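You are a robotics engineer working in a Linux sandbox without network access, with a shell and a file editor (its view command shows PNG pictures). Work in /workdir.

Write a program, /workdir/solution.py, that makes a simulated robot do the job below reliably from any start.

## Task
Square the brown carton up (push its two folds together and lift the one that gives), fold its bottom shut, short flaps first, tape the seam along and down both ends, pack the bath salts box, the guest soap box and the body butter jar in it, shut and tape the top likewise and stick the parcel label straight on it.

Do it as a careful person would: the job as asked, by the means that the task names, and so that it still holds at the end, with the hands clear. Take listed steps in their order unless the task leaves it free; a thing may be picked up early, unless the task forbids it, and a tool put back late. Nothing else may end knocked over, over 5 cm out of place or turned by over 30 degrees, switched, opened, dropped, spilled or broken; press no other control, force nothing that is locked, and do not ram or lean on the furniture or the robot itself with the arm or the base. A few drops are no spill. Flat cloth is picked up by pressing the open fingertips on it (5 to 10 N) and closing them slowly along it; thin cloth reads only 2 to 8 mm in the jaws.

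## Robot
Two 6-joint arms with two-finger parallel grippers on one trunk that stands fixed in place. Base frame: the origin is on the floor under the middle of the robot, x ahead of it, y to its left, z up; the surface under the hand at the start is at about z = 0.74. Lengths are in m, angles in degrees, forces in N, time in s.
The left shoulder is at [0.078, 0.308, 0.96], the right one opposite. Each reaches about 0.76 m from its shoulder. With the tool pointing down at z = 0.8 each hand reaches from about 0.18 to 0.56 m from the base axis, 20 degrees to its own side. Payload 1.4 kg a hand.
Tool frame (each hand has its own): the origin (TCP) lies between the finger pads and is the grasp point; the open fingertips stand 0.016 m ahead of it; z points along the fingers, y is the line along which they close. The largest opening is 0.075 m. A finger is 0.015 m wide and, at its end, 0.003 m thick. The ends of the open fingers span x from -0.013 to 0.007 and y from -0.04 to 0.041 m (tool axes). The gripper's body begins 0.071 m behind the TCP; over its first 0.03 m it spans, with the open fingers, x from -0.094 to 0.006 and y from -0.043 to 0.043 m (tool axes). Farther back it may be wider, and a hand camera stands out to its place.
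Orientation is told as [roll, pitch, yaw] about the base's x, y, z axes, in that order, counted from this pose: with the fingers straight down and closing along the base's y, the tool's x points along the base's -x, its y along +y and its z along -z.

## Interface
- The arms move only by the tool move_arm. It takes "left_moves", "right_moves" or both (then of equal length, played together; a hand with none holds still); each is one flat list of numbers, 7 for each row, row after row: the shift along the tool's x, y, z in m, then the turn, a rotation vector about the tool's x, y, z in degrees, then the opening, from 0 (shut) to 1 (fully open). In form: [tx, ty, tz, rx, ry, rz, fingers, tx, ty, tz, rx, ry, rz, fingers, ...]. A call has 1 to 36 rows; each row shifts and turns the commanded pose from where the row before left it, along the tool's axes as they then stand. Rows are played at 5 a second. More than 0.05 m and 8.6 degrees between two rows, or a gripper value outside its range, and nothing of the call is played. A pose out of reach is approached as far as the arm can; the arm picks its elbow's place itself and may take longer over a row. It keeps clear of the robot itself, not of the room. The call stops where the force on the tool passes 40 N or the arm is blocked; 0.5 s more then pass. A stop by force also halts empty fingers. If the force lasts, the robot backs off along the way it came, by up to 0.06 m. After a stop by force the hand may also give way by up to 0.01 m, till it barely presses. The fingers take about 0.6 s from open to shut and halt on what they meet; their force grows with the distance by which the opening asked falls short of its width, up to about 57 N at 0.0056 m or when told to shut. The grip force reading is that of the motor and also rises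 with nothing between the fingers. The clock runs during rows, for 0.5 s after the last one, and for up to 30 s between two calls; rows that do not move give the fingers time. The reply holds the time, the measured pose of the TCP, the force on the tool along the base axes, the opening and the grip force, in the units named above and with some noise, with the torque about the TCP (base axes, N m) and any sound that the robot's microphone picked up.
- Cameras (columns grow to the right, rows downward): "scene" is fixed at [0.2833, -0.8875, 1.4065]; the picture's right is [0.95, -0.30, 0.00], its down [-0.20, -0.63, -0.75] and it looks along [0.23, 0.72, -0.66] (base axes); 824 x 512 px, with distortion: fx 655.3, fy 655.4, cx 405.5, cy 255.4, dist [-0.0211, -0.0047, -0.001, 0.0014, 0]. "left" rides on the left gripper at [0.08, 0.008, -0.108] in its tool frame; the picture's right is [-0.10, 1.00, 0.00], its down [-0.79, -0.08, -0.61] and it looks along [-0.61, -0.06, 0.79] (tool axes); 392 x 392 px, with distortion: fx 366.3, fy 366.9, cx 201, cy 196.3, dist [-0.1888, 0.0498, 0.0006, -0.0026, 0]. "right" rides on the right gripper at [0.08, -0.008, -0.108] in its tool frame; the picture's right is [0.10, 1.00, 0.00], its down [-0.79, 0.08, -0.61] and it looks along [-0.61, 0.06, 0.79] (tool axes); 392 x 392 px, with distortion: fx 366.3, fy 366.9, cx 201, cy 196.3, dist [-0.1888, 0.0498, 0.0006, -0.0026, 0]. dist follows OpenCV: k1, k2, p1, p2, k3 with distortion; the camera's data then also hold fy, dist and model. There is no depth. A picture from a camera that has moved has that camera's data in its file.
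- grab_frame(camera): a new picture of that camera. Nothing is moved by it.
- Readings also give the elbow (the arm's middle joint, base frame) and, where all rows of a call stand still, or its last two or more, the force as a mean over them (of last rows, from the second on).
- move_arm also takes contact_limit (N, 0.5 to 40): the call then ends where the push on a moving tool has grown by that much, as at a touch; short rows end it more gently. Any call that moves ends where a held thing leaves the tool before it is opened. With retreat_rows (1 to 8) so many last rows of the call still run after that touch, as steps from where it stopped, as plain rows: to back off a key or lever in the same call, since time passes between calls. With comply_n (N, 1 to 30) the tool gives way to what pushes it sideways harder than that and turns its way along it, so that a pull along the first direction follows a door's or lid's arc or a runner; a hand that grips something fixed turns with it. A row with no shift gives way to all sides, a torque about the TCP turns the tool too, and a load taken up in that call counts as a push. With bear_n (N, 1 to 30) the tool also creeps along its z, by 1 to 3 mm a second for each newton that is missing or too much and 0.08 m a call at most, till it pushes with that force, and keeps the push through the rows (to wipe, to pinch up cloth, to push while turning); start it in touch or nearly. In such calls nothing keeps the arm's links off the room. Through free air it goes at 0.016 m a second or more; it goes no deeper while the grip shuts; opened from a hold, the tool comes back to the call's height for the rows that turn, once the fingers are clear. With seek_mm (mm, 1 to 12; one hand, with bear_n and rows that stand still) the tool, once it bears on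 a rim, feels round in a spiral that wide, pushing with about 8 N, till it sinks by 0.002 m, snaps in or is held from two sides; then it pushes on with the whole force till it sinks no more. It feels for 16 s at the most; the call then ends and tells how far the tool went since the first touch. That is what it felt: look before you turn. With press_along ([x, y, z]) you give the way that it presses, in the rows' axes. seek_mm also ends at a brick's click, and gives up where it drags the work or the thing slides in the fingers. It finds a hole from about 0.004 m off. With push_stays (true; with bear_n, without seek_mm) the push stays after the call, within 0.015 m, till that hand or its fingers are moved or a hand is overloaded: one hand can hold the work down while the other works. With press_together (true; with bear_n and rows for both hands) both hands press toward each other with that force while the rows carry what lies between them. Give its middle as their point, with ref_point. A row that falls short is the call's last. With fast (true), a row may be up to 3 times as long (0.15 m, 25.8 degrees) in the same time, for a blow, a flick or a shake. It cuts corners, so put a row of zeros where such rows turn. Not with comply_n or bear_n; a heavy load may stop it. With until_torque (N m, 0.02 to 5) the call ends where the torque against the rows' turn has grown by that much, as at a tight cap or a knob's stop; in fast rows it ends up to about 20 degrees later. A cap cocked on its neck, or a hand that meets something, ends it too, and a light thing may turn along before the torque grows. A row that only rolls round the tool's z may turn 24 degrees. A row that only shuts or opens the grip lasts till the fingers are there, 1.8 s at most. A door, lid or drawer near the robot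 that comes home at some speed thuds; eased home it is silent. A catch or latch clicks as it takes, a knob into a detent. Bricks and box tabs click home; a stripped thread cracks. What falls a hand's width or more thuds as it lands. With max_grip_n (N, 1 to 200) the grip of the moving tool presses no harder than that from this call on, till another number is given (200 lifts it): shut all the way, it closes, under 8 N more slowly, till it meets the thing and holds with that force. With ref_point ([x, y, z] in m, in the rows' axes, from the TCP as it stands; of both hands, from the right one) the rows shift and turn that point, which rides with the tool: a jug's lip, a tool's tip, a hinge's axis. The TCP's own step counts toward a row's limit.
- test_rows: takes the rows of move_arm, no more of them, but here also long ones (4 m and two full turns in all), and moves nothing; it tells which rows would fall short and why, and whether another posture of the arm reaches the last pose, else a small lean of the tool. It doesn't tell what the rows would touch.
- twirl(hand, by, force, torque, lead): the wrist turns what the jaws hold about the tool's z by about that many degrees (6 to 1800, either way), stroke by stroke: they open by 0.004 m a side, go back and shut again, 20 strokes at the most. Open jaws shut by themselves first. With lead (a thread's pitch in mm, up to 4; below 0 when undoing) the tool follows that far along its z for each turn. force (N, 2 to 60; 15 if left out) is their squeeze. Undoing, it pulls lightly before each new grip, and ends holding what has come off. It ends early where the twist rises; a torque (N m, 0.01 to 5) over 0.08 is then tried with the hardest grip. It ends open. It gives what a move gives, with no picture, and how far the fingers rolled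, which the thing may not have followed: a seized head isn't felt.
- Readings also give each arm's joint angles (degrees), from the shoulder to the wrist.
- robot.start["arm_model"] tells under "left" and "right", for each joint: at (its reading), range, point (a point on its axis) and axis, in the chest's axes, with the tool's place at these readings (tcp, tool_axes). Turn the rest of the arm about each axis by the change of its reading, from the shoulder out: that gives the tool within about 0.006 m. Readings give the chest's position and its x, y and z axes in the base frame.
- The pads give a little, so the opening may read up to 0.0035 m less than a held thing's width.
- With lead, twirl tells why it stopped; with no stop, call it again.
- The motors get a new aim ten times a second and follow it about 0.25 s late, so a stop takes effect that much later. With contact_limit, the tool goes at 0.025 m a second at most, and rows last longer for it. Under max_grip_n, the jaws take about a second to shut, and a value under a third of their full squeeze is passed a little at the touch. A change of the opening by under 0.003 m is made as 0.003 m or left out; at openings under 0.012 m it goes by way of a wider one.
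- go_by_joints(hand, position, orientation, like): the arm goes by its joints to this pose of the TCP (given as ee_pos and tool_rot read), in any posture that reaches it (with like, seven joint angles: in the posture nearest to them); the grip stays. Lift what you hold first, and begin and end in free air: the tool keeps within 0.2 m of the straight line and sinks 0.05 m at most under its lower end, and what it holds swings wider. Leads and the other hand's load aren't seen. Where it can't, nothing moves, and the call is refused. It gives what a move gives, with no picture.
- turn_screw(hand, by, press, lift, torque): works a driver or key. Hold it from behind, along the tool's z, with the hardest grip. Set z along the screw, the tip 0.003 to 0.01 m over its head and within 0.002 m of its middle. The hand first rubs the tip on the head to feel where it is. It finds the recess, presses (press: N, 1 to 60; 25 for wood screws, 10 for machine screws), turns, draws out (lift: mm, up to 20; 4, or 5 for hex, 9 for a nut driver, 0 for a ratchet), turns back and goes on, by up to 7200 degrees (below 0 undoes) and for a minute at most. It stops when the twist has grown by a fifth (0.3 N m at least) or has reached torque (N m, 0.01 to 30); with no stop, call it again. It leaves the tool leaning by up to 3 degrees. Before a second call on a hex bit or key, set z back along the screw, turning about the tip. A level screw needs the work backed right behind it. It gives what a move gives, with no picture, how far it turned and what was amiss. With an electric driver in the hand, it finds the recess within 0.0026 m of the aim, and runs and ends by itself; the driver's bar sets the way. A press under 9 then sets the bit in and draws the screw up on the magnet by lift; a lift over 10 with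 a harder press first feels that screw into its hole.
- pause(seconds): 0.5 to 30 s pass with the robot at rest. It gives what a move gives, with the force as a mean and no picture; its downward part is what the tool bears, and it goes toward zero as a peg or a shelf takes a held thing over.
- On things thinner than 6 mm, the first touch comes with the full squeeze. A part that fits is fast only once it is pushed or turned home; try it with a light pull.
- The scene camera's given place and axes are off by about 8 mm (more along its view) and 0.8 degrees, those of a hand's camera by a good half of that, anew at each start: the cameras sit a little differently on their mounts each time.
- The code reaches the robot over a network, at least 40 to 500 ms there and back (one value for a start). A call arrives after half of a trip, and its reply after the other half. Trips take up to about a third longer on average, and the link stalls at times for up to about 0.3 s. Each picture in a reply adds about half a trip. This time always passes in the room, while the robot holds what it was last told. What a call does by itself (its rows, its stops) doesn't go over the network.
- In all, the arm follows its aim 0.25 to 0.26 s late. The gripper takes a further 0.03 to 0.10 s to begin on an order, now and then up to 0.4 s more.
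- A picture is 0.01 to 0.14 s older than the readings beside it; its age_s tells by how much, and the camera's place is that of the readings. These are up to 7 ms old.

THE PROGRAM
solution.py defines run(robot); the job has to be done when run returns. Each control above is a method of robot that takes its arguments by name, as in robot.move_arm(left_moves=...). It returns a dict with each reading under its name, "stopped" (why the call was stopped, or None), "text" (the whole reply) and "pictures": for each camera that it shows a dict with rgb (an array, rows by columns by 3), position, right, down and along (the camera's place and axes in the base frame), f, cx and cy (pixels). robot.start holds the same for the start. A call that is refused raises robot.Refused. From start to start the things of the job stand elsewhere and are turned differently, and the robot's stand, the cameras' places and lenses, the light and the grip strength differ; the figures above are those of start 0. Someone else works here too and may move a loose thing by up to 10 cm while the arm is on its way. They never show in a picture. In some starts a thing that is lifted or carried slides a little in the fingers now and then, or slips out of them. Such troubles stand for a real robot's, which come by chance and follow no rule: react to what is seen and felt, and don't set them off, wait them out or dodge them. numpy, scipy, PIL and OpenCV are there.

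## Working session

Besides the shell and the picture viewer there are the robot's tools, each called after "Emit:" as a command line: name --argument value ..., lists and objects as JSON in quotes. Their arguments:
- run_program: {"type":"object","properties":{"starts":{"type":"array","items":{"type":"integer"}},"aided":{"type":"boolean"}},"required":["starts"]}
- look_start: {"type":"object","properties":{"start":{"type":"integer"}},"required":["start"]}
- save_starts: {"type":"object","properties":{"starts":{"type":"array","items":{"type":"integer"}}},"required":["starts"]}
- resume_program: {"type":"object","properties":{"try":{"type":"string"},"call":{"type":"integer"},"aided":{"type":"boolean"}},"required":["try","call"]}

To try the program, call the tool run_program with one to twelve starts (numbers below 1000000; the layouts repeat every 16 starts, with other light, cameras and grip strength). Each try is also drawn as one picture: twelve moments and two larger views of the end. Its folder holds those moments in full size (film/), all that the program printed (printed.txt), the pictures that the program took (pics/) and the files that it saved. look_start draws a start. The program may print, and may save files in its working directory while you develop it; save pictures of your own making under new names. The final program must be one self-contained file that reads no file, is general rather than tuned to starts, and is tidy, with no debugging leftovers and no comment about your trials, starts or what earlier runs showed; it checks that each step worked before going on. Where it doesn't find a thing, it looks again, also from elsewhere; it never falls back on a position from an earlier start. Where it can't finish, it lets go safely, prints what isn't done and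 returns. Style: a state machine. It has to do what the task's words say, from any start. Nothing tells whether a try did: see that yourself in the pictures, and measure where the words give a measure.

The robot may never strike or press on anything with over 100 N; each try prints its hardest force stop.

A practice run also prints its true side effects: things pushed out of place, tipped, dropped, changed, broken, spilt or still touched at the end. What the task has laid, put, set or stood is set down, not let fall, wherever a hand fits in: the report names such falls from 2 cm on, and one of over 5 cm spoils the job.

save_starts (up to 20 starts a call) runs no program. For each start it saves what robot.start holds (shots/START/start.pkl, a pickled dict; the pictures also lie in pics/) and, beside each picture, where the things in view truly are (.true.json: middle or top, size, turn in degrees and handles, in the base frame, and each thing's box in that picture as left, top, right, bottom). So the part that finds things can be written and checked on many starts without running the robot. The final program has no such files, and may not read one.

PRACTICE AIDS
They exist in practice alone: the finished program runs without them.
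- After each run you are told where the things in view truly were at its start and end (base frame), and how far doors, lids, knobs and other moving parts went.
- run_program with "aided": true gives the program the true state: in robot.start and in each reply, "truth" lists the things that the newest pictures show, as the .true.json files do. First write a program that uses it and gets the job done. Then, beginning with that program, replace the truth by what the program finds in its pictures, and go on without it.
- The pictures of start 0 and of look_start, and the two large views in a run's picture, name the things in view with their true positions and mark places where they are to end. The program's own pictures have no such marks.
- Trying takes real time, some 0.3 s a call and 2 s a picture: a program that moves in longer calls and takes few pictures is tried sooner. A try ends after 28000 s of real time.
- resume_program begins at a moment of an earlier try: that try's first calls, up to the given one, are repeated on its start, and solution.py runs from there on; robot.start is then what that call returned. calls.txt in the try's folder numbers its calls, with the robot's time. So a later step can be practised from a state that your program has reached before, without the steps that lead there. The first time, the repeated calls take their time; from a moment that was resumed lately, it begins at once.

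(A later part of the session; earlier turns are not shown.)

```bash
cd /workdir && cat p/a_geometry.py p/c_motion.py p/dev.py
```

```text
import collections
import contextlib
import copy
import itertools
import math
import re

import cv2
import numpy as np
from scipy.optimize import least_squares
from scipy.spatial.transform import Rotation

# ---------------------------------------------------------------- geometry

UP = np.array([0.0, 0.0, 1.0])
DOWN = np.diag([-1.0, 1.0, -1.0])
TABLE = 0.74


def sind(a):
    return math.sin(math.radians(a))


def cosd(a):
    return math.cos(math.radians(a))


def norm(v):
    return float(np.linalg.norm(v))


def unit(v):
    return np.asarray(v, float) / norm(v)


def cross(a, b):
    return np.array([a[1] * b[2] - a[2] * b[1], a[2] * b[0] - a[0] * b[2], a[0] * b[1] - a[1] * b[0]], float)


def heading(a):
    return np.array([cosd(a), sind(a), 0.0])


def bearing(v):
    return math.degrees(math.atan2(v[1], v[0]))


def wrap(a, period=360):
    return (a + period / 2) % period - period / 2


def rot(v):
    return cv2.Rodrigues(np.radians(np.asarray(v, float)))[0]


def rotvec(R):
    return np.degrees(Rotation.from_matrix(R).as_rotvec())


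def aim(z, y=None, x=None):
    """Tool axes from the fingers' direction and either the closing line or the camera's side."""
    z = unit(z)
    y = cross(z, x) if y is None else np.asarray(y, float)
    y = unit(y - z * (z @ y))
    return np.column_stack([cross(y, z), y, z])


class Box:
    def __init__(self, centre, axes, half):
        self.centre, self.half = np.asarray(centre, float), np.asarray(half, float)
        self.axes = rot(axes * UP) if np.isscalar(axes) else axes

    def distance(self, points):
        d = np.abs((points - self.centre) @ self.axes) - self.half
        return np.sqrt((np.maximum(d, 0) ** 2).sum(-1)) + np.minimum(d.max(-1), 0)


# ---------------------------------------------------------------- moving

PARKED = np.array([-15.0, 8, 85, 75, 90, 0])


class Trouble(Exception):
    """A step did not go as it should."""


class NoWay(Trouble):
    """An arm finds no way through free air."""


class Stopped(Trouble):
    """The robot ended a move by itself."""


class Slipped(Stopped):
    """What the fingers held has become thinner or is gone."""


def axes_from_reading(angles):
    return Rotation.from_euler('xyz', angles, degrees=True).as_matrix() @ DOWN


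def raised(pose, height):
    return (pose[0] + height * UP, *pose[1:])


class Arm:
    def __init__(self, side, reply):
        self.side, self.name = side, 'left' if side == LEFT else 'right'
        self.load, self.weight, self.idle, self.holds, self.astray = np.zeros((0, 4)), 0.0, True, None, False
        self.errors, self.trim = np.zeros(ARM_ERRORS), np.zeros(6)
        self.read(reply)
        self.command, self.opening = self.reading, min(self.width / 0.075, 1.0)
        self.restart()

    def read(self, reply):
        self.reading = np.array(reply[self.name + '_ee_pos']), axes_from_reading(reply[self.name + '_tool_rot'])
        self.force, self.torque = (np.array(reply[self.name + key]) for key in ('_wrist_force', '_torque'))
        self.width, self.posture = reply[self.name + '_gripper_width'], list(reply[self.name + '_joint angles'])
        self.joints = inverse(self.side, *self.reading)
        self.p, self.R = calibrated(self.side, self.joints, self.errors)

    def restart(self):
        """Plan on from where the hand is."""
        self.goal, self.trim = (self.p, self.R, self.opening), np.zeros(6)

    def correct(self, errors):
        self.errors = errors
        self.p, self.R = calibrated(self.side, self.joints, errors)
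        self.goal = (*calibrated(self.side, inverse(self.side, *self.command) - self.trim, errors), self.opening)

    def joints_for(self, p, R):
        """The joint readings at which the tool truly has this pose."""
        R = R @ rot(-0.4 * self.errors[-3:])
        joints = inverse(self.side, p - R @ (0.005 * self.errors[-6:-3]), R)
        return joints - self.errors[:-6] @ bending(self.side, joints)

    def command_for(self, p, R):
        joints = self.joints_for(p, R) + self.trim
        if self.weight:
            joints = joints + give(self.side, joints, self.weight * UP, self.load[0, :3])
        places, axes, _ = forward(self.side, joints.clip(JOINT_LOW, JOINT_HIGH))
        return places[0], axes[0]

    def shape(self, opening=None):
        return np.vstack([hand_balls(self.opening if opening is None else opening), self.load])

    def balls(self, pose=None):
        p, R, opening = pose or (self.p, self.R, self.opening)
        return arm_balls(self.side, inverse(self.side, p, R), self.shape(opening))

    def tip(self, offset=TIP):
        return self.p + self.R @ offset

    def lacks(self, p, R, hand, boxes, other=None, gap=0.012):
        """By how much each joint and each part of the arm comes too near to its limit; 2 counts as a degree or 4 mm."""
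        joints = inverse(self.side, p, R)
        room = clearance(self.side, joints, hand, boxes, other)
        return np.concatenate([2 * np.maximum(4 - slack(joints - 2 * self.errors[:6]), 0).ravel(),
                               500 * np.maximum(gap - room, 0).ravel()])

    def margin(self, p, R, hand, boxes, other=None):
        """For many poses: the room round the arm, or less where a joint is near its limit."""
        p, R = np.broadcast_arrays(p[..., None], R)
        joints = inverse(self.side, p[..., 0].reshape(-1, 3), R.reshape(-1, 3, 3))
        room = 0.004 * (slack(joints - 2 * self.errors[:6]).min(1) - 1.5)
        fine = room > 0
        if fine.any():
            room[fine] = np.minimum(room[fine], clearance(self.side, joints[fine], hand, boxes, other).min(1))
        return np.where(fine, room, room - 0.05).reshape(R.shape[:-2])

    def can(self, p, R, opening, boxes):
        return self.margin(p, R, np.vstack([hand_balls(opening, tips=False), self.load]), boxes) > 0.01

    def backed(self, *shifts, boxes=(), opening=None):
        """Poses with the fingertips shifted from where they are, the hand leaning as far as its reach needs."""
        return self.fit([self.tip() + shift for shift in shifts], self.R, TIP, self.opening if opening is None else opening, boxes)

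    def pressing(self, pose, force, at=TIP):
        """What to ask of the soft joints for the hand to have this pose while its point `at` pushes with this force."""
        joints = inverse(self.side, *pose[:2])
        places, axes, _ = forward(self.side, joints + give(self.side, joints, force, at))
        return places[0], axes[0], pose[2]

    def fit(self, points, wishes, offset=TIP, opening=0.0, boxes=(), weight=1.0, other=None, gap=0.012):
        """Poses, in reach and clear, that have the hand's point `offset` at the points and are nearest to the wished axes."""
        hand, poses, turn = np.vstack([hand_balls(opening, tips=False), self.load]), [], np.zeros(3)
        for point, wish in zip(points, np.broadcast_to(wishes, (len(points), 3, 3))):
            def cost(x):
                R = wish @ rot(x)
                return np.concatenate([0.1 * x * weight, self.lacks(point - R @ offset, R, hand, boxes, other, gap)])

            turn = least_squares(cost, turn, x_scale=10, max_nfev=40, ftol=1e-3).x
            poses.append((point - wish @ rot(turn) @ offset, wish @ rot(turn), opening))
        return poses


class Hands:
    def __init__(self, robot):
        self.robot = robot
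        self.left, self.right = Arm(LEFT, robot.start), Arm(RIGHT, robot.start)
        self.heard = ''

    def other(self, arm):
        return self.right if arm is self.left else self.left

    def take(self, reply):
        for arm in (self.left, self.right):
            if arm.name + '_ee_pos' in reply:
                arm.read(reply)
        self.heard += ' '.join(line for line in reply['text'].split('\n') if 'heard' in line)
        return reply

    def wait(self, seconds):
        self.take(self.robot.pause(seconds=seconds))

    def move(self, left=None, right=None, step=0.04, turn=7.5, **options):
        """Straight lines through way points (place, axes, opening); None keeps a part, and both hands keep pace."""
        ways = {arm: way if isinstance(way, list) else [way]
                for arm, way in ((self.left, left), (self.right, right)) if way is not None}
        poses = {arm: [arm.goal] for arm in ways}
        for points in zip(*ways.values()):
            legs = []
            for arm, point in zip(ways, points):
                last = poses[arm][-1]
                p, R, opening = (old if new is None else new for old, new in zip(last, (*point, None, None)))
                legs.append((last, p - last[0], rotvec(last[1].T @ R), opening))
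            count = max(1, *(math.ceil(max(norm(shift) / step, norm(spin) / turn)) for _, shift, spin, _ in legs))
            for arm, (last, shift, spin, opening) in zip(ways, legs):
                poses[arm] += [(last[0] + shift * i / count, last[1] @ rot(spin * i / count), opening)
                               for i in range(1, count + 1)]
        for first in range(1, len(poses[arm]), 30):
            self.play({arm: poses[arm][first:first + 30] for arm in ways}, options)

    def play(self, poses, options, lenience=2):
        """One call of move_arm. It goes on after a row that fell just a little short."""
        moves, commands = {}, {arm: [] for arm in poses}
        for arm, rows in poses.items():
            moves[arm.name + '_moves'] = flat = []
            arm.idle = False
            for p, R, opening in rows:
                (p0, R0), (p1, R1) = arm.command, arm.command_for(p, R)
                shift, spin = R0.T @ (p1 - p0), rotvec(R0.T @ R1)
                shift, spin = shift / max(1, norm(shift) / 0.0495), spin / max(1, norm(spin) / 8.5)
                flat += [float(x) for x in (*shift, *spin, opening)]
                arm.command, arm.goal, arm.opening = (p0 + R0 @ shift, R0 @ rot(spin)), (p, R, opening), opening
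                commands[arm].append(arm.command)
        reply = self.take(self.robot.move_arm(**moves, **options))
        if not reply['stopped'] and 'out of reach' not in reply['text']:
            return
        short = re.search(r'row (\d+):.*short by ([\d.]+) m and ([\d.]+) degrees', reply['text'])
        if short and lenience and not reply['stopped'] and float(short[2]) <= 0.015 and float(short[3]) <= 5:
            row = int(short[1])
            for arm in poses:
                arm.command = commands[arm][row - 1]
                self.align(arm)
            if row < len(rows):
                self.play({arm: poses[arm][row:] for arm in poses}, options, lenience - 1)
            return
        for arm in (self.left, self.right) if reply['stopped'] else poses:
            arm.command, arm.astray = arm.reading, True
            arm.restart()
            if not reply['stopped']:
                self.align(arm)
        raise (Slipped if 'left the tool' in reply['text'] else Stopped)(reply['stopped'] or 'a pose was out of reach')

    def align(self, arm):
        """Give the command anew, as the robot changes it when a move ends early."""
        angles, arm.astray = Rotation.from_matrix(arm.command[1] @ DOWN).as_euler('xyz', degrees=True), True
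        with contextlib.suppress(self.robot.Refused):
            self.take(self.robot.go_by_joints(hand=arm.name, position=arm.command[0].tolist(), orientation=angles.tolist(), like=arm.posture))
            arm.astray = False

    def go(self, arm, way, **options):
        self.move(**{arm.name: way}, **options)

    def route(self, arm, pose, boxes):
        """Way points to the pose through free air."""
        if arm.astray:
            self.align(arm)
        p, R, opening = pose
        joints = inverse(arm.side, *arm.goal[:2])
        knots, hit = plan_route(arm.side, joints, inverse(arm.side, p, R), arm.shape(max(opening, arm.opening)), boxes,
                                self.other(arm).balls())
        if hit > 0.008:
            raise NoWay('no clear way for the ' + arm.name + ' arm')
        places, axes, _ = forward(arm.side, np.vstack([np.linspace(a, b, 40) for a, b in zip([joints, *knots], knots)]))
        way, last = [], 0
        for i in range(1, len(places) - 1):
            if norm(places[i + 1] - places[last]) > 0.04 or (axes[i + 1] * axes[last]).sum() < 1 + 2 * cosd(7.5):
                way.append((places[i], axes[i], opening))
                last = i
        return way + [pose]

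    def travel(self, arm, way, boxes):
        """Through free air to the first pose of the way, and straight on to the others; an idle arm makes room."""
        other, arm.trim = self.other(arm), np.zeros(6)
        if other.idle:
            self.park(other, boxes)
        self.go(arm, self.route(arm, way[0], boxes) + way[1:])

    def park(self, arm, boxes):
        places, axes, _ = forward(arm.side, PARKED)
        if norm(places[0] - arm.p) > 0.04:
            arm.trim = np.zeros(6)
            self.go(arm, self.route(arm, (places[0], axes[0], arm.opening), boxes))
        arm.idle = True

    def still_holds(self, arm):
        """Shut the fingers again, as a stop halts them."""
        arm.restart()
        with contextlib.suppress(Trouble):
            self.go(arm, [(None, None, 0.0)] * 5)
        return arm.width > 0.01

    def draw_back(self, arm, height):
        """Let go and get clear after a step that failed."""
        arm.restart()
        arm.load, arm.weight = arm.load[:0], 0.0
        opening = min(arm.width / 0.075 + 0.2 * (arm.width > 0.001), 1.0)
        back = 0.02 * UP - 0.04 * arm.R[:, 2]
        with contextlib.suppress(Trouble):
            self.go(arm, [(None, None, opening)] * 3, max_grip_n=200)
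        with contextlib.suppress(Trouble):
            self.go(arm, arm.backed(back, back + np.clip(height - arm.p[2], 0.05, 0.17) * UP), step=0.02)
        arm.idle = True

    def settle(self, *arms):
        """Make up for what the soft joints stay behind their command."""
        self.wait(0.5)
        for arm in arms:
            arm.trim = arm.trim + np.clip(arm.joints_for(*arm.goal[:2]) - arm.joints, -4, 4)
        self.move(**{arm.name: [arm.goal] * 2 for arm in arms})


import pickle, builtins, time
np.set_printoptions(precision=4, suppress=True, linewidth=200)
def I(a): return '('+','.join(str(int(round(x))) for x in a)+')'
def log(*a):
    with open('log.txt','a') as f: builtins.print(*a,file=f)
class Spy:
    """dev wrapper: counts and records the calls"""
    def __init__(s,robot):
        s.robot=robot; s.auto=False; s.Refused=robot.Refused; s.start=robot.start; s.n=0; s.truth={}; s.hands=None; s.drift=None; s.state=None; s.t=0; s.note(s.start,'start',{})
    def note(s,r,name,kw):
        for t in r.get('truth') or []: s.truth[t['name']]=dict(t,n=s.n)
        s.t=r.get('time',s.t)
        d={k:v for k,v in r.items() if k not in('pictures','arm_model')}
        d['pictures']={c:{k:v for k,v in p.items() if k!='rgb'} for c,p in (r.get('pictures') or {}).items()}
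        if s.hands: d['cmd']={a.name:(a.command,a.goal) for a in (s.hands.left,s.hands.right)}
        pickle.dump(dict(d,n=s.n,call=name,kw=kw),open('obs.pkl','ab'))
        return r
    def __getattr__(s,name):
        def call(**kw):
            s.n+=1; r=s.note(getattr(s.robot,name)(**kw),name,kw)
            if name=='move_arm' and s.hands:
                extra=[l for l in r['text'].split('\n') if not l.startswith(('time','left_','right_','chest','left joints','right joints','stops so far'))]
                out=[]
                for a in (s.hands.left,s.hands.right):
                    if a.name+'_moves' in kw:
                        p=np.array(r[a.name+'_ee_pos']); a.read(r); out.append(f"{a.name[0].upper()}{I(a.tip()*1000)}e{I((a.p-a.goal[0])*1000)}f{I(a.force)}w{a.width*1000:.0f}")
                if s.auto: s.grab_frame(camera='scene')
                log(f'#{s.n}',*out,cstr(true_carton(s))+tilt_of(s) if s.drift is not None and 'brown carton back wall' in s.truth else '',' | '.join(extra).replace('the force on the tool passed its limit','F').replace('(the readings are from after the stop); the commanded pose is now the measured one','')[:200])
            return r
        return call
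    def mark(s,name,state):
        pickle.dump(dict(n=s.n,t=s.t,name=name,truth=s.truth,state=state),open(f'mark_{name}.pkl','wb'))
    def carton(s):
        T=s.truth; c=T.get('brown carton')
        if not c: return
        out=[f"{''.join(w[0] for w in n.split()[2:])}={t['now']:.0f}" for n,t in T.items() if n.startswith('brown carton ') and 'now' in t and abs(t['now'])>2.5]
        k=T.get('brown carton back wall',c)
        log('   carton',I((np.array(c['centre'])+k['centre'])*500),c.get('yaw'),c.get('tilt'),' '.join(sorted(out)))
TN={'salts':'bath salts box','soap':'guest soap box','jar':'body butter jar','label':'parcel label','tray':'toiletries tray','flat':'brown carton','gun':'blue tape gun','leaflet':'carton leaflet'}
def true_place(n,T):
    t=T[TN[n]]; return np.array([*(t['handles'][0]+.0055*heading(t['yaw']) if n=='gun' else t['centre'])[:2],t['yaw']+90*(n in('label','leaflet'))])
def errs(places,T): return ' '.join(f"{n}{I([*(1000*(p-true_place(n,T))[:2]),0 if n=='jar' else wrap(p[2]-true_place(n,T)[2],180)])}" if TN[n] in T and n!='leaflet' else f'{n}@{I(p*[1000,1000,1])}' for n,p in places.items())
def freeze(job):
    h,e,b=job.hands,job.eyes,job.bench; keep=lambda o:{k:v for k,v in vars(o).items() if k!='last_step' and isinstance(v,(int,float,str,bool,dict,list,tuple,set,np.ndarray,type(None))) and k not in('views','arms')}
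    return dict(arms={a.name:vars(a) for a in (h.left,h.right)},mounts={a.name:m for a,m in e.mounts.items()},scene=e.scene,errors=e.errors,given=e.given,
                bench=keep(b),carton=b.carton and vars(b.carton),job=keep(job),drift=getattr(h.robot,'drift',None) if isinstance(getattr(h.robot,'drift',None),np.ndarray) else None)
def thaw(job,s):
    h,e,b=job.hands,job.eyes,job.bench
    for a in (h.left,h.right): vars(a).update(s['arms'][a.name]); e.mounts[a]=s['mounts'][a.name]
    e.scene,e.errors,e.given=s['scene'],s['errors'],s['given']; vars(b).update(s['bench']); vars(job).update(s['job']); h.robot.drift=s['drift']
    [setattr(a,'astray',True) for a in (h.left,h.right)]; b.carton=Carton(0,0,0); vars(b.carton).update(s['carton']); b.carton.shut=b.carton.flaps.min()>89
def frame_drift(job):
    b,T=job.bench,job.hands.robot.truth; c=b.carton; P=dict(b.places,flat=np.array([*c.place[:2],c.yaw])); N=[n for n in P if n not in('leaflet','tray','gun') and TN[n] in T]+['flat']*2
    A=np.array([complex(*true_place(n,T)[:2]) for n in N]); B=np.array([complex(*P[n][:2]) for n in N]); r=((B-B.mean())*np.conj(A-A.mean())).sum(); r/=abs(r)
    t=B.mean()-r*A.mean(); return np.array([t.real,t.imag,np.degrees(np.angle(r))])
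def ours(spy,p): return rot(spy.drift[2]*UP)@np.array(p,float)+[*spy.drift[:2],0]
def true_carton(spy):
    T=spy.truth; c=T['brown carton']; f=ours(spy,c['centre']); yaw=wrap(c['yaw']+spy.drift[2]+90,180)-90; u=heading(yaw); v=heading(yaw+90)
    W={n:t for n,t in T.items() if n.startswith('brown carton ') and 'now' in t}; walls=[t for n,t in W.items() if n.endswith('wall')]; w=max(walls,key=lambda t:t['n'])
    skew=180-w['now'] if 'back' in w['name'] else w['now']; k=ours(spy,T['brown carton back wall']['centre']); d=k-f
    flaps=[t for n,t in W.items() if n.endswith('flap')]
    if abs(d[2])>.7*norm(d-u*(d@u)) and f[2]<.76 or f[2]>.89 or skew<25:
        low=f if f[2]<k[2] else k; C=Carton(*low[:2],yaw,skew,lying=True)
    else:
        d=d*np.sign(d@v); m=(f+k)/2; C=Carton(*m[:2],yaw,math.degrees(math.atan2((d@v)*.17/.174,d@u)),lower=90*(f[2]<.83))
    lower=[]
    for t in flaps:
        p=ours(spy,t['pivot'])
        if (p-C.middle)@C.axes[:,2]>0: C.flaps[np.argmin([norm(p-C.wall(i)[0]) for i in range(4)])]=t['now']
        else: lower.append(t['now'])
    if C.lying and lower and np.mean(lower)>45: C.lower=90
    return C
def tilt_of(s):
    T=s.truth; d=np.array(T['brown carton back wall']['centre'])-T['brown carton']['centre']; v=heading(T['brown carton']['yaw']+90); v*=np.sign(v[0]); m=(np.array(T['brown carton back wall']['centre'])+T['brown carton']['centre'])/2
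    return f" t{math.degrees(math.atan2(d@v,d[2])):.0f} z{m[2]*1000:.0f}"
def cstr(C): return f"{'lie' if C.lying else 'up' if C.lower else 'legs'}{I([*C.place[:2]*1000,C.yaw,C.skew])}{I(C.flaps)}"
def true_roller(b):
    spy=b.hands.robot
    if not hasattr(spy,'truth'): return ''
    t=spy.truth['blue tape gun']; c=ours(spy,t['centre']); d=unit(c-ours(spy,t['handles'][0])); n=b.hands.right.R@b.grip[1].T@UP; n=unit(n-d*(d@n))
    X=rot(-10.25*n)@d; C=true_carton(spy); ax=np.column_stack([b.carton.u,b.carton.v,UP])
    return 'true'+I((c+0.1418*X-0.051*np.cross(n,X)-C.rim)@ax*1000)+f" lean {math.degrees(math.atan2(-X@ax[:,0],-X[2])):.0f} pitch {math.degrees(math.asin(X@ax[:,1])):.0f} age {spy.n-t['n']}"
def true_miss(b,n,p):
    spy=b.hands.robot
    if getattr(spy,'drift',None) is None: return ''
    if n=='carton':
        C=true_carton(spy); return 'miss'+I([*(p.place-C.place)[:2]*1000,wrap(p.yaw-C.yaw,180),p.skew-C.skew])+I(p.flaps-C.flaps)*(not C.lying)+('' if (p.lying,p.lower)==(C.lying,C.lower) else ' TRULY '+cstr(C))
    t=true_place(n,spy.truth); t=np.array([*ours(spy,[*t[:2],0])[:2],t[2]+spy.drift[2]]); return 'miss'+I([*(p-t)[:2]*1000,0 if n=='jar' else wrap(p[2]-t[2],180)])+f" tilt{spy.truth[TN[n]].get('tilt',0):.0f}"
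def true_label(b):
    spy=b.hands.robot
    if getattr(spy,'drift',None) is None: return ''
    spy.grab_frame(camera='scene'); t=spy.truth['parcel label']; C=true_carton(spy)
    return 'label'+I((ours(spy,t['centre'])-C.rim)@C.axes*1000)+f" yaw{wrap(t['yaw']+spy.drift[2]-C.yaw+90,180):.1f} tilt{t['tilt']}"+I((np.array(t['foot_top_z'])-C.rim[2])*1000)
def in_carton(b):
    spy=b.hands.robot; C=true_carton(spy); log('IN',*[n+I((ours(spy,spy.truth[TN[n]]['centre'])-C.place)@C.axes*1000)+f"t{spy.truth[TN[n]].get('tilt',0)}" for n in ITEMS if TN[n] in spy.truth])
def run(robot):
    global print
    import traceback
    print=lambda *a:(log('PRINT',*a),builtins.print(*[str(x)[:90] for x in a]))
    spy=Spy(robot); first='survey'
    if MARK: spy.start=dict(spy.pause(seconds=0.5),pictures={c:dict(position=[0,0,0],right=[1,0,0],down=[0,1,0],along=[0,0,1]) for c in('scene','left','right')})
    job=Job(spy); spy.hands=job.hands; spy.drift=None; count=[0]
    if MARK:
        M=min(pickle.loads(bytes.fromhex(MARK)),key=lambda m:.01*abs(m['t']-spy.t)+100*sum(norm(m['state']['arms'][a]['reading'][0]-spy.start[a+'_ee_pos']) for a in('left','right')))
        spy.truth.update({n:t for n,t in M['truth'].items() if n not in spy.truth}); thaw(job,M['state']); spy.n+=M['n']; first=FIRST or M['name'].split('-')[-1]
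    def wrap_state(name):
        f=getattr(job,name)
        def state():
            if name!='survey' and job.bench.carton: spy.mark(f'{spy.n:04d}-{name}',freeze(job))
            log('==',name,spy.n,f't={spy.t:.0f}'); spy.auto=name in AUTO; count[0]+=name=='recover'
            if name in STOP or count[0]>TROUBLES: log('HALT'); spy.grab_frame(camera='scene'); return None
            try: nxt=f()
            except Trouble: spy.grab_frame(camera='scene'); raise
            if name=='survey' and spy.truth: spy.drift=frame_drift(job); log('RES',errs(job.bench.places,spy.truth),spy.drift)
            if name=='judge' and job.bench.carton.lower and len(job.to_pack)<3 and not job.bench.carton.flaps.max()>30 and spy.drift is not None: in_carton(job.bench)
            if name=='finish': log('END',true_label(job.bench))
            return nxt
        state.__name__=name; setattr(job,name,state)
    for name in STATES: wrap_state(name)
    try: job.run(getattr(job,first))
    except Exception as e: log('CRASH',traceback.format_exc()); builtins.print('CRASH',repr(e)[:100])
STATES='survey judge square stand shift spread short_flaps far_flap near_flap tape spin turn_over pack return_gun label press_label finish recover give_up'.split()
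FIRST=None; AUTO=(); STOP=(); TROUBLES=4
```

```bash
cd /workdir && cat p/e_things.py && sed -n 60,249p p/d_vision.py
```

```text
# ---------------------------------------------------------------- what the things look like

TRAY_FLOOR, LABEL_HEIGHT = TABLE + 0.004, TABLE + 0.075
ITEMS, ITEM_COLOURS = ('salts', 'soap', 'jar'), {'salts': 'teal', 'soap': 'purple', 'jar': 'pink'}
SIZES = {'salts': (0.12, 0.052, 0.038), 'soap': (0.078, 0.05, 0.03), 'jar': (0.05, 0.05, 0.04)}
LABEL = (0.114, 0.076)
LONG, SHORT, DEEP, FLAP, CARD = 0.24, 0.17, 0.101, 0.086, 0.004
FLAT_SKEW, TAPE = 2.2, 0.048
SEAM = np.array([(-0.125, 0, -0.035), (-0.125, 0, 0.003), (0.125, 0, 0.003), (0.125, 0, -0.035)])
END_TAPE = np.array([(0.125, 0, -depth) for depth in np.linspace(0.01, 0.035, 6)])
HUB, ROLLER, ROLLER_RADIUS = np.array([0.1244, 0.027, 0]), np.array([0.2303, -0.034, 0]), 0.0125


def chain(points):
    return list(zip(points, points[1:]))


def outline(length, width, z):
    return chain([(length * i / 2, width * j / 2, z) for i, j in ((1, 1), (-1, 1), (-1, -1), (1, -1), (1, 1))])


def circle(radius, z, count=16):
    return np.array([radius * heading(360 * i / count) + z * UP for i in range(count + 1)])


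def dots(xs, ys, z):
    return np.array([(x, y, z) for x in xs for y in ys])


def printed_box(name):
    size, colour = SIZES[name], ITEM_COLOURS[name]
    length, width, height = size
    top, xs, stripes = TRAY_FLOOR + height, length * np.linspace(-0.42, 0.42, 7), width * np.array([-0.43, 0.43])
    posts = [(a, (*a[:2], TRAY_FLOOR)) for a, _ in outline(length, width, top)]
    return Shape(outline(length, 0.7 * width, top) + posts, [Box([0, 0, top - height / 2], 0, np.divide(size, 2))],
                 [('print', dots(xs, width * np.array([-0.27, 0.27]), top)), (colour, dots(xs, stripes, top))],
                 [(colour, dots(np.outer((-1, 1), length / 2 + np.array([0.008, 0.016, 0.024])).ravel(), stripes, top))])


def jar_shape():
    radius, top = SIZES['jar'][0] / 2, TRAY_FLOOR + SIZES['jar'][2]
    return Shape(chain(circle(radius, top)), [Box([0, 0, top - 0.02], yaw, [0.018, 0.018, 0.02]) for yaw in (0, 45)],
                 [('white', circle(0.02, top, 10)), ('pink', circle(radius, top - 0.024, 10))])


def label_shape():
    """The label on its feeder; it overhangs toward -x."""
    return Shape(outline(*LABEL, LABEL_HEIGHT), [Box([0.026, 0, TABLE + 0.036], 0, [0.059, 0.06, 0.036])],
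                 [('white', dots(np.linspace(-0.05, 0.05, 6), (-0.033, 0, 0.033), LABEL_HEIGHT)),
                  ('dark', dots(np.linspace(-0.02, 0.07, 5), (-0.048, 0.048), LABEL_HEIGHT))])


def tray_shape():
    places = np.linspace(-0.09, 0.09, 7)
    return Shape(outline(0.2, 0.21, TABLE + 0.011), [Box([0, 0, TABLE], 0, [0.1, 0.105, 0.004])],
                 [('green', dots(places, places, TRAY_FLOOR))])


def fingers_shape():
    """The open fingers' outline as the hand's camera sees it, in tool axes."""
    line = FINGER + [0, 0.0375, 0]
    return Shape(chain(line) + chain(line * [1, -1, 1]))


def gun_shape(whole):
    """The tape gun from the middle of its handle: its open side, or the whole with the steel plate on the other."""
    along, top = np.linspace(-0.055, 0.055, 20), 0.0267

    def side(z):
        return Shape(chain(HUB + circle(0.0378, z, 24)) + chain(HUB + circle(0.0542, z, 24)) + chain(ROLLER + circle(ROLLER_RADIUS, z, 12)),
                     spots=[('blue', HUB + circle(0.028, z, 10))])

    shape = side(top) + Shape(outline(0.129, 0.017, 0.018) + outline(0.129, 0.017, -0.018),
                              [Box([0, 0, 0], 0, [0.0645, 0.0085, 0.018]), Box(ROLLER, 0, [0.012, 0.012, top]),
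                               *(Box(HUB, yaw, [0.05, 0.021, top]) for yaw in (0, 45, 90, 135))],
                              [('blue', dots(along, [0], 0.018)), ('dark', ROLLER + circle(0.005, top, 4))])
    if not whole:
        return shape
    plate = np.array([(45, -13), (45, 41), (151, 41), (231, -26), (226, -38), (160, -26), (45, -13)]) / 1000
    return shape + side(-top) + Shape(
        chain(np.insert(plate, 2, -0.029, 1)),
        [Box([0.098, 0.009, -0.028], 0, [0.053, 0.032, 0.001]), Box([0.178, -0.007, -0.028], -32, [0.055, 0.015, 0.001])],
        [('blue', dots(along, [0], -0.018)), ('blue', dots(along[::2], (-0.0085, 0.0085), 0)), ('orange', HUB + circle(0.0542, 0)),
         ('orange', HUB + circle(0.046, -top)), ('print', dots(np.linspace(0.06, 0.16, 6), (-0.005, 0.02), -0.029))])


def item_body(name):
    """An item from its middle and from all sides."""
    colour, half = ITEM_COLOURS[name], np.divide(SIZES[name], 2)
    if name == 'jar':
        shell = np.concatenate([circle(0.025, z, 12) for z in (-0.014, -0.004)] + [circle(radius, -0.02, 6) for radius in (0.008, 0.018)])
        return Shape(chain(circle(0.025, 0.02)) + chain(circle(0.025, -0.02)), [Box([0, 0, 0], yaw, [0.018, 0.018, 0.02]) for yaw in (0, 45)],
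                     [(colour, shell), ('white', circle(0.02, 0.02, 10))], [(colour, np.concatenate([circle(0.032, z, 8) for z in (-0.026, 0.012)]))])
    lattice = np.array(list(itertools.product((-1, -0.6, 0, 0.6, 1), repeat=3)))
    rim = (np.abs(lattice) == 1).sum(1)
    faces, lid = lattice[rim == 1], lattice[rim == 1, 2] == 1
    upper, lower = (outline(*2 * half[:2], z) for z in (half[2], -half[2]))
    return Shape(upper + lower + [(a[0], b[0]) for a, b in zip(upper, lower)], [Box([0, 0, 0], 0, half)],
                 [(colour, faces[~lid] * half), ('print', faces[lid] * half * [1, 0.9, 1])], [(colour, lattice[rim > 1] * (half + 0.006))])


def resting_height(name, axes):
    """How far above its support a thing's own origin is when it is turned like this."""
    return -(BODIES[name].edges @ axes[2]).min()


def resting(name, stance):
    axes = STANCES[name][stance]
    return BODIES[name].moved((TABLE + resting_height(name, axes)) * UP, axes)


def leaflet_shape(lean=27):
    """The leaflet's board, from the middle of its foot; it leans toward +x."""
    board = Shape(outline(0.297, 0.42, 0), [Box([0, 0, -0.06], 0, [0.148, 0.21, 0.06])],
                  [('paper', dots((-0.14, 0.14), np.linspace(-0.2, 0.2, 11), 0)),
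                   ('paper', dots(np.linspace(-0.1, 0.1, 5), (-0.203, 0.203), 0))])
    R = rot([0, lean - 90, 0])
    return board.moved(TABLE * UP + 0.1485 * R[:, 0], R)


class Carton:
    """The carton's pose and folds. Its own axes: u along the long walls, v across them, w through the tube.

    Walls and their upper flaps are numbered 0 (at -v), 1 (at +u), 2 (at +v) and 3 (at -u); `lower` is the angle of the
    other four flaps. A lying carton rests on wall 0 and is placed by that wall's middle.
    """

    def __init__(self, x, y, yaw, skew=90.0, flaps=(0, 0, 0, 0), lower=0, lying=False):
        self.yaw, self.skew, self.flaps, self.lower, self.lying = yaw, skew, np.array(flaps, float), lower, lying
        self.shut = min(flaps) > 89
        self.u, self.v = heading(yaw), UP if lying else heading(yaw + 90)
        self.axes = np.column_stack([self.u, self.v, cross(self.u, self.v)])
        self.place = np.array([x, y, TABLE])
        self.slant = cosd(skew) * self.u + sind(skew) * self.v
        self.middle = self.place + (CARD * UP + SHORT / 2 * self.slant if lying
                                    else (DEEP / 2 + (CARD / 2 if lower else FLAP)) * UP)
        self.rim = self.middle + DEEP / 2 * self.axes[:, 2]

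    def ways(self):
        """The angles of upper and lower flaps that it may have, whichever end is up."""
        return {(tuple(self.flaps), self.lower), ((self.lower,) * 4, 90 * self.shut)} if self.shut != bool(self.lower) \
            else [(self.flaps, self.lower)]

    def surrounds(self, place):
        return Box(self.place, self.yaw, [LONG / 2, SHORT / 2, 1]).distance(np.array([*place[:2], TABLE])) < 0

    def wall(self, i):
        """A wall's middle, its axes (along, outward, through the tube), its length and its depth."""
        along, side = (self.u, self.slant, -self.u, -self.slant)[i], (-self.slant, self.u, self.slant, -self.u)[i]
        out = cross(along, self.axes[:, 2])
        return (self.middle + side * (SHORT, LONG)[i % 2] / 2 + out * CARD / 2, np.column_stack([along, out, self.axes[:, 2]]),
                (LONG, SHORT)[i % 2], DEEP - 2 * CARD * (i % 2))

    def on_flap(self, i, angle, radius, along=0.0):
        """A point on the outer face of upper flap i, were it folded by this angle."""
        middle, axes, _, depth = self.wall(i)
        return middle + axes @ ([along, 0, depth / 2] + rot([angle, 0, 0]) @ [0, CARD / 2, radius])

    def panels(self):
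        boxes = []
        for i in range(4):
            middle, axes, length, depth = self.wall(i)
            boxes.append(Box(middle, axes, [length / 2, CARD / 2, depth / 2]))
            for end, angle in ((1, self.flaps[i]), (-1, self.lower)):
                bent = axes * [1, 1, end] @ rot([angle, 0, 0])
                boxes.append(Box(middle + end * depth / 2 * axes[:, 2] + FLAP / 2 * bent[:, 2], bent,
                                 [length / 2 - 0.003, CARD / 2, FLAP / 2]))
        return boxes

    def bulk(self):
        """One box round it all."""
        corners = (self.shape().edges.reshape(-1, 3) - self.middle) @ self.axes
        low, high = corners.min(0), corners.max(0)
        return Box(self.middle + self.axes @ (low + high) / 2, self.axes, (high - low) / 2)

    def shape(self, flap=None):
        """The whole carton, or only the free edge of one upper flap. Only tape keeps the flaps shut, so then that shows."""
        boxes = self.panels()
        edges = [box.centre + (PANEL_EDGES[:6 if i % 3 else 8] * box.half) @ box.axes.T for i, box in enumerate(boxes)]
        if flap is not None:
            return Shape(edges[3 * flap + 1][2:4], boxes)
        if self.shut:
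            edges[1::3] = [chain(self.rim + (SEAM + [0, side, 0]) @ self.axes.T) for side in (-TAPE / 2, TAPE / 2)] * 2
        return Shape(np.concatenate(edges), boxes)


PANEL_EDGES = np.array([[(a[0], face, a[1]), (b[0], face, b[1])] for a, b in chain([(1, -1), (1, 1), (-1, 1), (-1, -1), (1, -1)])
                        for face in (-1, 1)])
SHAPES = {'salts': printed_box('salts'), 'soap': printed_box('soap'), 'jar': jar_shape(), 'label': label_shape(), 'tray': tray_shape(),
          'gun': gun_shape(False).moved((TABLE + 0.029) * UP, np.eye(3)), 'leaflet': leaflet_shape(),
          'flat': Carton(0, 0, 0, skew=FLAT_SKEW, lying=True).shape()}
BODIES = {'gun': gun_shape(True), **{name: item_body(name) for name in ITEMS}}
STANCES = {  # how a thing can lie: as it should, upside down, or on an edge
    'gun': [rot([0, -pitch, 0]) @ rot([roll, 0, 0]) for roll, pitch in ((0, 0), (180, 4), (-90, 21.4), (90, 6.9))],
    **dict.fromkeys(ITEMS, [np.eye(3), rot([180, 0, 0]), rot([90, 0, 0])])}


        self.free[3:-3, 3:-3] = 1
        self.maps = {}

    def project(self, points, pose=None):
        eye, axes = pose or (self.eye, self.axes)
        local, lens = (points - eye) @ axes, self.picture
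        x, y = (local[..., i] / np.maximum(local[..., 2], 1e-3) for i in (0, 1))
        k1, k2, p1, p2 = lens['dist'][:4]
        r2 = np.minimum(x * x + y * y, 1.2)
        k = 1 + k1 * r2 + k2 * r2 * r2
        return np.stack([lens['cx'] + lens['f'] * (x * k + 2 * p1 * x * y + p2 * (r2 + 2 * x * x)),
                         lens['cy'] + lens['fy'] * (y * k + 2 * p2 * x * y + p1 * (r2 + 2 * y * y))], -1)

    def cover(self, points, radius):
        """Leave out the part of the picture that this convex piece of the robot takes up."""
        points = np.concatenate([points + share * (points[:, None] - points) for share in (0, 0.25, 0.5)]).reshape(-1, 3)
        local = (points - self.eye) @ self.axes
        ahead = (local[:, 2] > 0.025) & (np.abs(local[:, :2]).max(1) < 1.3 * local[:, 2])
        if ahead.any():
            ring = np.array([heading(a) for a in range(0, 360, 45)]) @ self.axes.T
            pixels = self.project((points[ahead, None] + radius * ring).reshape(-1, 3))
            cv2.fillConvexPoly(self.free, cv2.convexHull(pixels.astype(np.int32)), 0)

    def lookup(self, image, pixels):
        columns, rows = (np.clip(pixels[..., i] + 0.5, 0, image.shape[1 - i] - 1).astype(int) for i in (0, 1))
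        return image[rows, columns]

    def evidence(self, kind, blur):
        """A colour's map, or for 'edge' one whose complex values hold twice the gradient's angle."""
        if (kind, blur) not in self.maps:
            if kind == 'edge':
                gx, gy = (cv2.Sobel(self.tone, cv2.CV_32F, *order) / 8 for order in ((1, 0), (0, 1)))
                image = np.dstack([(gx * gx - gy * gy).sum(2), 2 * (gx * gy).sum(2)])
                image /= np.linalg.norm(image, axis=2, keepdims=True) + 0.1
                image *= self.free[..., None]
                image = cv2.GaussianBlur(image, (0, 0), blur) - cv2.GaussianBlur(image, (0, 0), 4 * blur)
                image = (image[..., 0] + 1j * image[..., 1]) * math.hypot(1, blur / 1.2)
            else:
                hue, spread, palest, fullest, darkest, lightest = COLOURS[kind]
                h, s, v = cv2.split(cv2.cvtColor(np.minimum(self.rgb / 255, 1), cv2.COLOR_RGB2HSV))
                image = (np.abs(wrap(h - hue)) <= spread) & (palest <= s) & (s <= fullest) & (darkest <= v) & (v <= lightest)
                image = cv2.GaussianBlur(image.astype(np.float32), (0, 0), blur) - 0.35
            self.maps[kind, blur] = image * self.free
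        return self.maps[kind, blur]

    def redness(self, points, shape):
        """The log of red over blue at each point; not a number where it does not show."""
        pixels = self.project(points)
        red, _, blue = self.lookup(cv2.GaussianBlur(self.rgb, (0, 0), 1), pixels).T + 4
        return np.where((self.lookup(self.free, pixels) > 0) & ~shape.hides(self.eye, points), np.log(red / blue), np.nan)

    def seen_edges(self, shape, spacing):
        which, shares = shape.samples(spacing)
        keep = ~shape.hides(self.eye, shape.points(which, shares))
        which, shares = which[keep], shares[keep]
        points = shape.points(which, shares)
        along = self.project(shape.points(which, shares + 0.01)) - self.project(points)
        return which, shares, points, along / (np.linalg.norm(along, axis=1, keepdims=True) + 1e-9)

    def score(self, shape, shifts, step):
        """How well the shape fits the picture when moved by each of the shifts."""
        _, _, points, along = self.seen_edges(shape, max(2 * step, 0.008))
        blur = max(1, round(0.5 * step * self.picture['f'] / norm(shape.edges.mean((0, 1)) - self.eye)))
        found = self.lookup(self.evidence('edge', blur), self.project(points + shifts[:, None]))
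        total = -(found @ (along[:, 0] - 1j * along[:, 1]) ** 2).real * max(2 * step, 0.008) / 0.01
        for colour, spots in shape.spots:
            spots = spots[~shape.hides(self.eye, spots)]
            found = self.lookup(self.evidence(colour, blur), self.project(spots + shifts[:, None]))
            total += found.sum(1) * (0.6 if colour in ('white', 'print', 'dark') else 2)
        for colour, spots in shape.gaps:
            spots = spots[~shape.hides(self.eye, spots + 0.3 * (spots - self.eye))]
            total -= 4 * self.lookup(self.evidence(colour, blur), self.project(spots + shifts[:, None])).clip(min=0).sum(1)
        return total

    def colours(self, shape):
        """For each of the shape's spots that shows: whether it has its colour."""
        found = [self.lookup(self.evidence(colour, 1), self.project(spots[~shape.hides(self.eye, spots)]))
                 for colour, spots in shape.spots]
        return [value > 0 for values in found for value in values if value]

    def profiles(self, pixels, along, offsets):
        """The tone across an edge at each of its pixels, as a mean over a short stretch of it."""
        lines = pixels[:, None] + offsets[:, None] * (along[:, ::-1] * [1, -1])[:, None]
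        return np.mean([cv2.remap(self.tone, (lines + k * along[:, None]).astype(np.float32), None, cv2.INTER_LINEAR)
                        for k in (-4, -2, 0, 2, 4)], 0)

    def support(self, shape):
        """What speaks for the shape's edges, less what speaks against them."""
        _, _, pixels, along = self.free_edges(shape, 0.008)
        if not len(pixels):
            return 0.0
        profile = self.profiles(pixels, along, np.arange(-2, 3.0))
        return (np.minimum(np.linalg.norm(profile[:, 2:] - profile[:, :-2], axis=-1).max(1), 2) / 2 - 0.4).sum()

    def free_edges(self, shape, spacing):
        which, shares, points, along = self.seen_edges(shape, spacing)
        pixels = self.project(points)
        keep = self.lookup(self.free, pixels) > 0
        return which[keep], shares[keep], pixels[keep], along[keep]

    def match(self, shape, reach):
        """The picture's edge next to each visible point of the shape's edges, sought `reach` pixels across it, or more when near."""
        which, shares, pixels, along = self.free_edges(shape, 0.005)
        zoom = np.clip(0.33 / norm(shape.edges.mean((0, 1)) - self.eye), 1, 2.5)
        reach = round(4 * zoom * reach) / 4
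        across, offsets = along[:, ::-1] * [1, -1], np.arange(-reach - 1.25, reach + 1.3, 0.25)
        if not len(pixels):
            return which, shares, pixels, across, np.zeros(0, bool)
        profile = self.profiles(pixels, along, offsets)
        slope, offsets = np.linalg.norm(profile[:, 8:] - profile[:, :-8], axis=-1), offsets[5:-5]
        peaks = slope[:, 1:-1] * (slope[:, 1:-1] >= np.maximum(slope[:, 2:], slope[:, :-2]))
        best = (np.sqrt(peaks) * np.exp(-0.5 * (offsets / reach) ** 2)).argmax(1)
        return which, shares, pixels + offsets[best, None] * across, across / zoom, peaks[np.arange(len(best)), best] > 0.45


def grid(reach, step, depth=0):
    steps = np.arange(-round(reach / step), round(reach / step) + 1) * step
    return np.array([(x, y, z) for x in steps for y in steps for z in (steps if depth else [0])])


def near(likely, errors):
    return lambda x: (x - likely) / errors


def adjust(model, x, prior, matches, tolerances):
    """Change x so that the edges of model(x) = (shape, views' poses) fall on their matches and prior(x) stays small."""
    def misses(x):
        shape, poses = model(x)
        return np.concatenate([((view.project(shape.points(which, shares), pose) - pixels) * across)[strong].sum(1)
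                               for (view, (which, shares, pixels, across, strong)), pose in zip(matches, poses)]
                              + [prior(x)])

    trust = np.concatenate([np.full(m[4].sum(), 30 / max(m[4].sum(), 60)) for _, m in matches])
    miss, change = misses(x), np.zeros(len(x))
    slopes = np.column_stack([(misses(x + step) - miss) / 1e-5 for step in 1e-5 * np.eye(len(x))])
    for tolerance in tolerances:
        weights = np.ones(len(miss))
        weights[:len(trust)] = trust / (1 + ((miss + slopes @ change)[:len(trust)] / tolerance) ** 2)
        change = -np.linalg.solve(slopes.T * weights @ slopes, slopes.T * weights @ miss)
    return x + change


def refine(model, x, prior, views, reaches=(5, 3, 2, 2)):
    """Match and adjust in turn. Gives x and the share of the edges that fit."""
    for reach in (*reaches, 0):
        shape, poses = model(x)
        for view, pose in zip(views, poses):
            view.eye, view.axes = pose
        matches = [(view, view.match(shape, reach or 1.5)) for view in views]
        if reach:
            x = adjust(model, x, prior, matches, [reach, reach / 2, reach / 3, reach / 3])
    strong = np.concatenate([match[4] for _, match in matches])
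    return x, strong.sum() / max(len(strong), 0.3 * len(shape.samples(0.005)[0]))


def refine_place(make, x, errors, views):
    """Refine the place of the shape make(x), with each camera a little free. Also gives the views as they then stand."""
    def model(z):
        return make(z[:len(x)]), [(view.eye + shift, view.axes) for view, shift in zip(views, z[len(x):].reshape(-1, 3))]

    z, aligned = np.concatenate([x, np.zeros(3 * len(views))]), [copy.copy(view) for view in views]
    errors = np.concatenate([errors, np.repeat([0.004 if view.arm else 0.002 for view in views], 3)])
    z, share = refine(model, z, near(z, errors), aligned)
    return z[:len(x)], share, aligned


def search(make, views, centre, reach, others, step):
    """Places (x, y and one of `others`) of the shape make(place) round the centre, with their scores, best first."""
    shifts, found = grid(reach, step), []
    for other in others:
        shape = make(np.array([*centre[:2], *other], float))
        scores = sum(view.score(shape, shifts, step) for view in views)
        for _ in range(3):
            best = scores.argmax()
            found.append((scores[best], np.array([*(centre[:2] + shifts[best, :2]), *other], float)))
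            scores[np.linalg.norm(shifts - shifts[best], axis=1) < 3.5 * step] = -np.inf
    return sorted(found, key=lambda pair: -pair[0])


def locate(make, views, centre, reach, others, errors, step=0.008, screens=(), count=4):
    """The best place of a shape, and the share of its edges and of its colours that the pictures show there."""
    def shape(x):
        return make(x) + Shape(solids=screens)

    fits = [refine_place(shape, x, errors, views) for _, x in search(shape, views, centre, reach, others, step)[:count]]
    place, share, views = max(fits, key=lambda fit: sum(view.score(shape(fit[0]), np.zeros((1, 3)), 0.003)[0] for view in fit[2]))
    colours = [right for view in views for right in view.colours(shape(place))]
    return place, share, np.mean(colours) if colours else float(not make(place).spots)
```

```bash
cd /workdir && sed -n 150,219p p/i_flaps.py; cat exp/gs.py; cat exp/data.py
```

```text
    hands.move(right=[behind(way[-1], 0.025), behind(way[-1], 0.03, 0.06)], step=0.015)
    bench.carton, right.idle = way[-1], True


def drag(bench, place):
    """Slide the open tube by the flap that faces its way; between two hands, or pulled along a wall, it would fold up."""
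    carton = bench.carton
    move, turn = np.append(place - carton.place[:2], 0), wrap(-90 - carton.yaw, 180)
    away = move[0] > 0.012 and carton.flaps[2] < 15 and abs(turn) < 30
    if away:
        move[1] = np.clip(move[1], -0.25 * move[0], 0.25 * move[0])
    way = [Carton(*(carton.place + share * move)[:2], carton.yaw + share * turn, carton.skew, carton.flaps, carton.lower)
           for share in np.linspace(0, 1, 5)]
    if away:
        tow(bench, way)
    else:
        lead(bench, way, {flap: 0.003 * (flap % 2) + 0.1 * abs(move @ carton.wall(flap)[1][:, 0]) for flap in range(4)}, lift=0.006)


def spread(bench, flap):
    """Bend a long flap outward, as the short ones jam on it if it leans in at all."""
    carton = bench.carton
    way = [Carton(*carton.place[:2], carton.yaw, carton.skew, np.where(np.arange(4) == flap, angle, carton.flaps), carton.lower)
           for angle in (carton.flaps[flap], -12, -23, -23, -5)]
    if flap == 2:
        tow(bench, way)
    else:
        lead(bench, way, {flap: 0}, press=6)


def turn_flat(bench, flap, release=None):
    """The left hand pinches a long flap, turns it almost flat about its crease and lets it spring back."""
    hands, left, carton, start = bench.hands, bench.hands.left, bench.carton, bench.carton.flaps[flap]
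    slant = pinch_long_flap(bench, flap, [(carton, angle) for angle in np.linspace(start, 85, 7)], alone=not release)

    def pinch(angle, press=0.0, opening=0.0, back=0.0):
        return left.pressing(on_long_flap(carton, flap, angle, slant, opening, back), -press * UP)

    hands.move(pinch(start, 5))
    if release:
        hands.move(right=release)
    for angle in np.linspace(start, 86, 2 + int(86 - start) // 12)[1:]:
        hands.move(pinch(angle, 5), turn=5)
    hands.wait(2)
    hands.move([pinch(angle, (angle - 46) / 6) for angle in (70, 58, 46)])
    hands.move([pinch(46, 0, 0.4, back) for back in (0, 0, 0.05)], step=0.015)
    carton.flaps[flap] = 46


def hold_shut(bench):
    """The left hand's open fingers press both creased long flaps flat, and stay on them."""
    hands, left, carton, boxes = bench.hands, bench.hands.left, bench.carton, bench.boxes('carton')

    def fork(height, force=0.0):
        between = FLAP / 2 * (sind(carton.flaps[0]) - sind(carton.flaps[2])) * (height > 0.04)
        pose, = left.fit([carton.rim - 0.08 * carton.u + between * carton.v + height * UP], aim(carton.u - UP, carton.v), TIP, 1.0, boxes)
        return left.pressing(pose, -force * UP)

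    hands.travel(left, [fork(0.11)], boxes + carton.panels())
    bench.confirm_carton(left)
    hands.move(fork(0.08), step=0.008)
    hands.settle(left)
    for height, force in ((0.073, 0), (0.066, 0), (0.059, 0), (0.05, 0), (0.04, 1), (0.03, 2), (0.018, 6), (0.005, 10), (0.002, 16)):
        hands.move(fork(height, force), step=0.008)
    seen, support, share = find_carton(bench.eyes.glance(left), carton, 0.04, (-6, 0, 6))
    log('HELD', cstr(seen), round(support), round(share, 2), true_miss(bench, 'carton', seen))
    if share > 0.6 and support > 150 and min(seen.flaps[[0, 2]]) < 70:
        raise Trouble('a long flap has escaped the fingers')


"""chain of re-lays for a fallen gun"""
from plan import *
rng=np.random.default_rng(1); NEXT={0:0,1:2,2:0,3:0}
for k in (0,6,9,13,4,10,15):
    rb,job,b=setup(k); up(b,.155,(45,88,45,88)); home=b.homes['gun']; res=[]
    for st in (0,1,2):
        for yaw in (-120,-60,-20,30,70,130,180):
            hub=on_table(home)+rot(home[2]*UP)@HUB+[rng.uniform(-.05,.05),rng.uniform(-.04,.1),0]
            b.places['gun']=np.array([*(hub-rot(yaw*UP)@HUB)[:2],yaw]); b.stances['gun']=st; s=''
            lib1.log=lambda *a:None; lib1.pick_gun=lambda b,g:None
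            def put(b,r,t): b.places['gun']=r; b.stances['gun']=NEXT[b.stances['gun']]
            lib1.put_gun=put
            try:
                for i in range(6):
                    s+=str(b.stances['gun'])
                    if fetch_gun(b,True): break
                else: s+='LOOP'
            except Trouble: s+='X'
            res.append(s)
    print(k,*res,flush=True)
"""views at the marks that follow a look"""
import sys,glob,os,json; sys.path.insert(0,'/workdir'); sys.path.insert(0,'/workdir/exp')
from lib1 import *
import lib1
from PIL import Image
def stream(f):
    out=[]
    with open(f,'rb') as h:
        while True:
            try: out.append(pickle.load(h))
            except EOFError: return out
class Replay:
    def __init__(s,d):
        s.d=d; s.obs=stream(d+'/obs.pkl'); g=[o for o in s.obs if o['call']=='grab_frame']
        fs=sorted(glob.glob(d+'/pics/*.png'),key=lambda f:int(os.path.basename(f).split('_')[0]))[-len(g):]
        s.file={o['n']:(f,o) for f,o in zip(fs,g)}
        s.start=dict(next(o for o in s.obs if 'left_ee_pos' in o),pictures={c:dict(position=[0,0,0],right=[1,0,0],down=[0,1,0],along=[0,0,1]) for c in('scene','left','right')})
    def grab_frame(s,camera):
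        f,o=s.file[s.n]; assert f.endswith(camera+'.png'),(f,camera)
        return dict(pictures={camera:dict(o['pictures'][camera],rgb=np.array(Image.open(f).convert('RGB')))})
    def job(s,mark):
        M=pickle.load(open(mark,'rb')); job=Job(s); thaw(job,M['state']); s.truth=M['truth']; return job
    def views(s,job,ns):
        out=[]
        for n in ns:
            r=[o for o in s.obs if o['n']<=n and 'left_ee_pos' in o][-1]
            for a in (job.hands.left,job.hands.right): a.read(r)
            s.n=n; cam=list(s.file[n][1]['pictures'])[0]; out.append(job.eyes.view(getattr(job.hands,cam,None)))
        return out
def looks(pattern):
    for d in sorted(glob.glob('/workdir/runs/'+pattern)):
        if not os.path.exists(d+'/looks.pkl'): continue
        R=Replay(d); marks=sorted((pickle.load(open(m,'rb'))['n'],m) for m in glob.glob(d+'/mark_*.pkl'))
        for L in stream(d+'/looks.pkl'):
            if L['tag']=='gun': continue
            job=R.job(min(marks,key=lambda m:abs(m[0]-L['n']))[1]); C=Carton(0,0,0); c=L['carton']; C=Carton(*c['place'][:2],c['yaw'],c['skew'],[90]*4 if min(c['flaps'])>84 else c['flaps'],c['lower'],c['lying'])
            ns=[n for n in sorted(R.file) if n<=L['n']][-3:]; job.bench.places=L['places']
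            yield os.path.basename(d),L['tag'],job,C,R.views(job,ns)
def draw(view,shape,colour=(255,0,0),centre=None,half=.2,size=400):
    im=np.array(view.picture['rgb']).copy(); im[view.free==0]//=2; k=3; im=cv2.resize(im,None,fx=k,fy=k,interpolation=cv2.INTER_CUBIC)
    for sh,col in (shape if isinstance(shape,list) else [(shape,colour)]):
        for p in view.project(view.seen_edges(sh,.004)[2]): cv2.circle(im,tuple(int(x) for x in (p+.5)*k),1,col,-1)
    if centre is None: return im
    c=view.project(centre)*k; r=half*view.picture['f']*k/norm(centre-view.eye)
    return np.array(Image.fromarray(im).crop(tuple(int(x) for x in (*(c-r),*(c+r)))).resize((size,size),Image.LANCZOS))
def sheet(ims,cols,out='/workdir/v/a.png'):
    ims=list(ims)
    while len(ims)%cols: ims.append(ims[0]*0)
    Image.fromarray(np.vstack([np.hstack(ims[i:i+cols]) for i in range(0,len(ims),cols)])).save(out)
def judged(pattern,states=None):
    """(run, state, job, views) at each mark that follows a judge"""
    for d in sorted(glob.glob('/workdir/runs/'+pattern)):
        R=Replay(d); ms=sorted(glob.glob(d+'/mark_*-*.pkl'))
        for a,m in zip(ms,ms[1:]):
            name=m.split('-')[-1][:-4]; n=int(m.split('mark_')[-1][:4])
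            if a.endswith('judge.pkl') and (not states or name in states):
                job=R.job(m); yield os.path.basename(d),n,name,job,R.views(job,[k for k in sorted(R.file) if k<=n][-3:])
```

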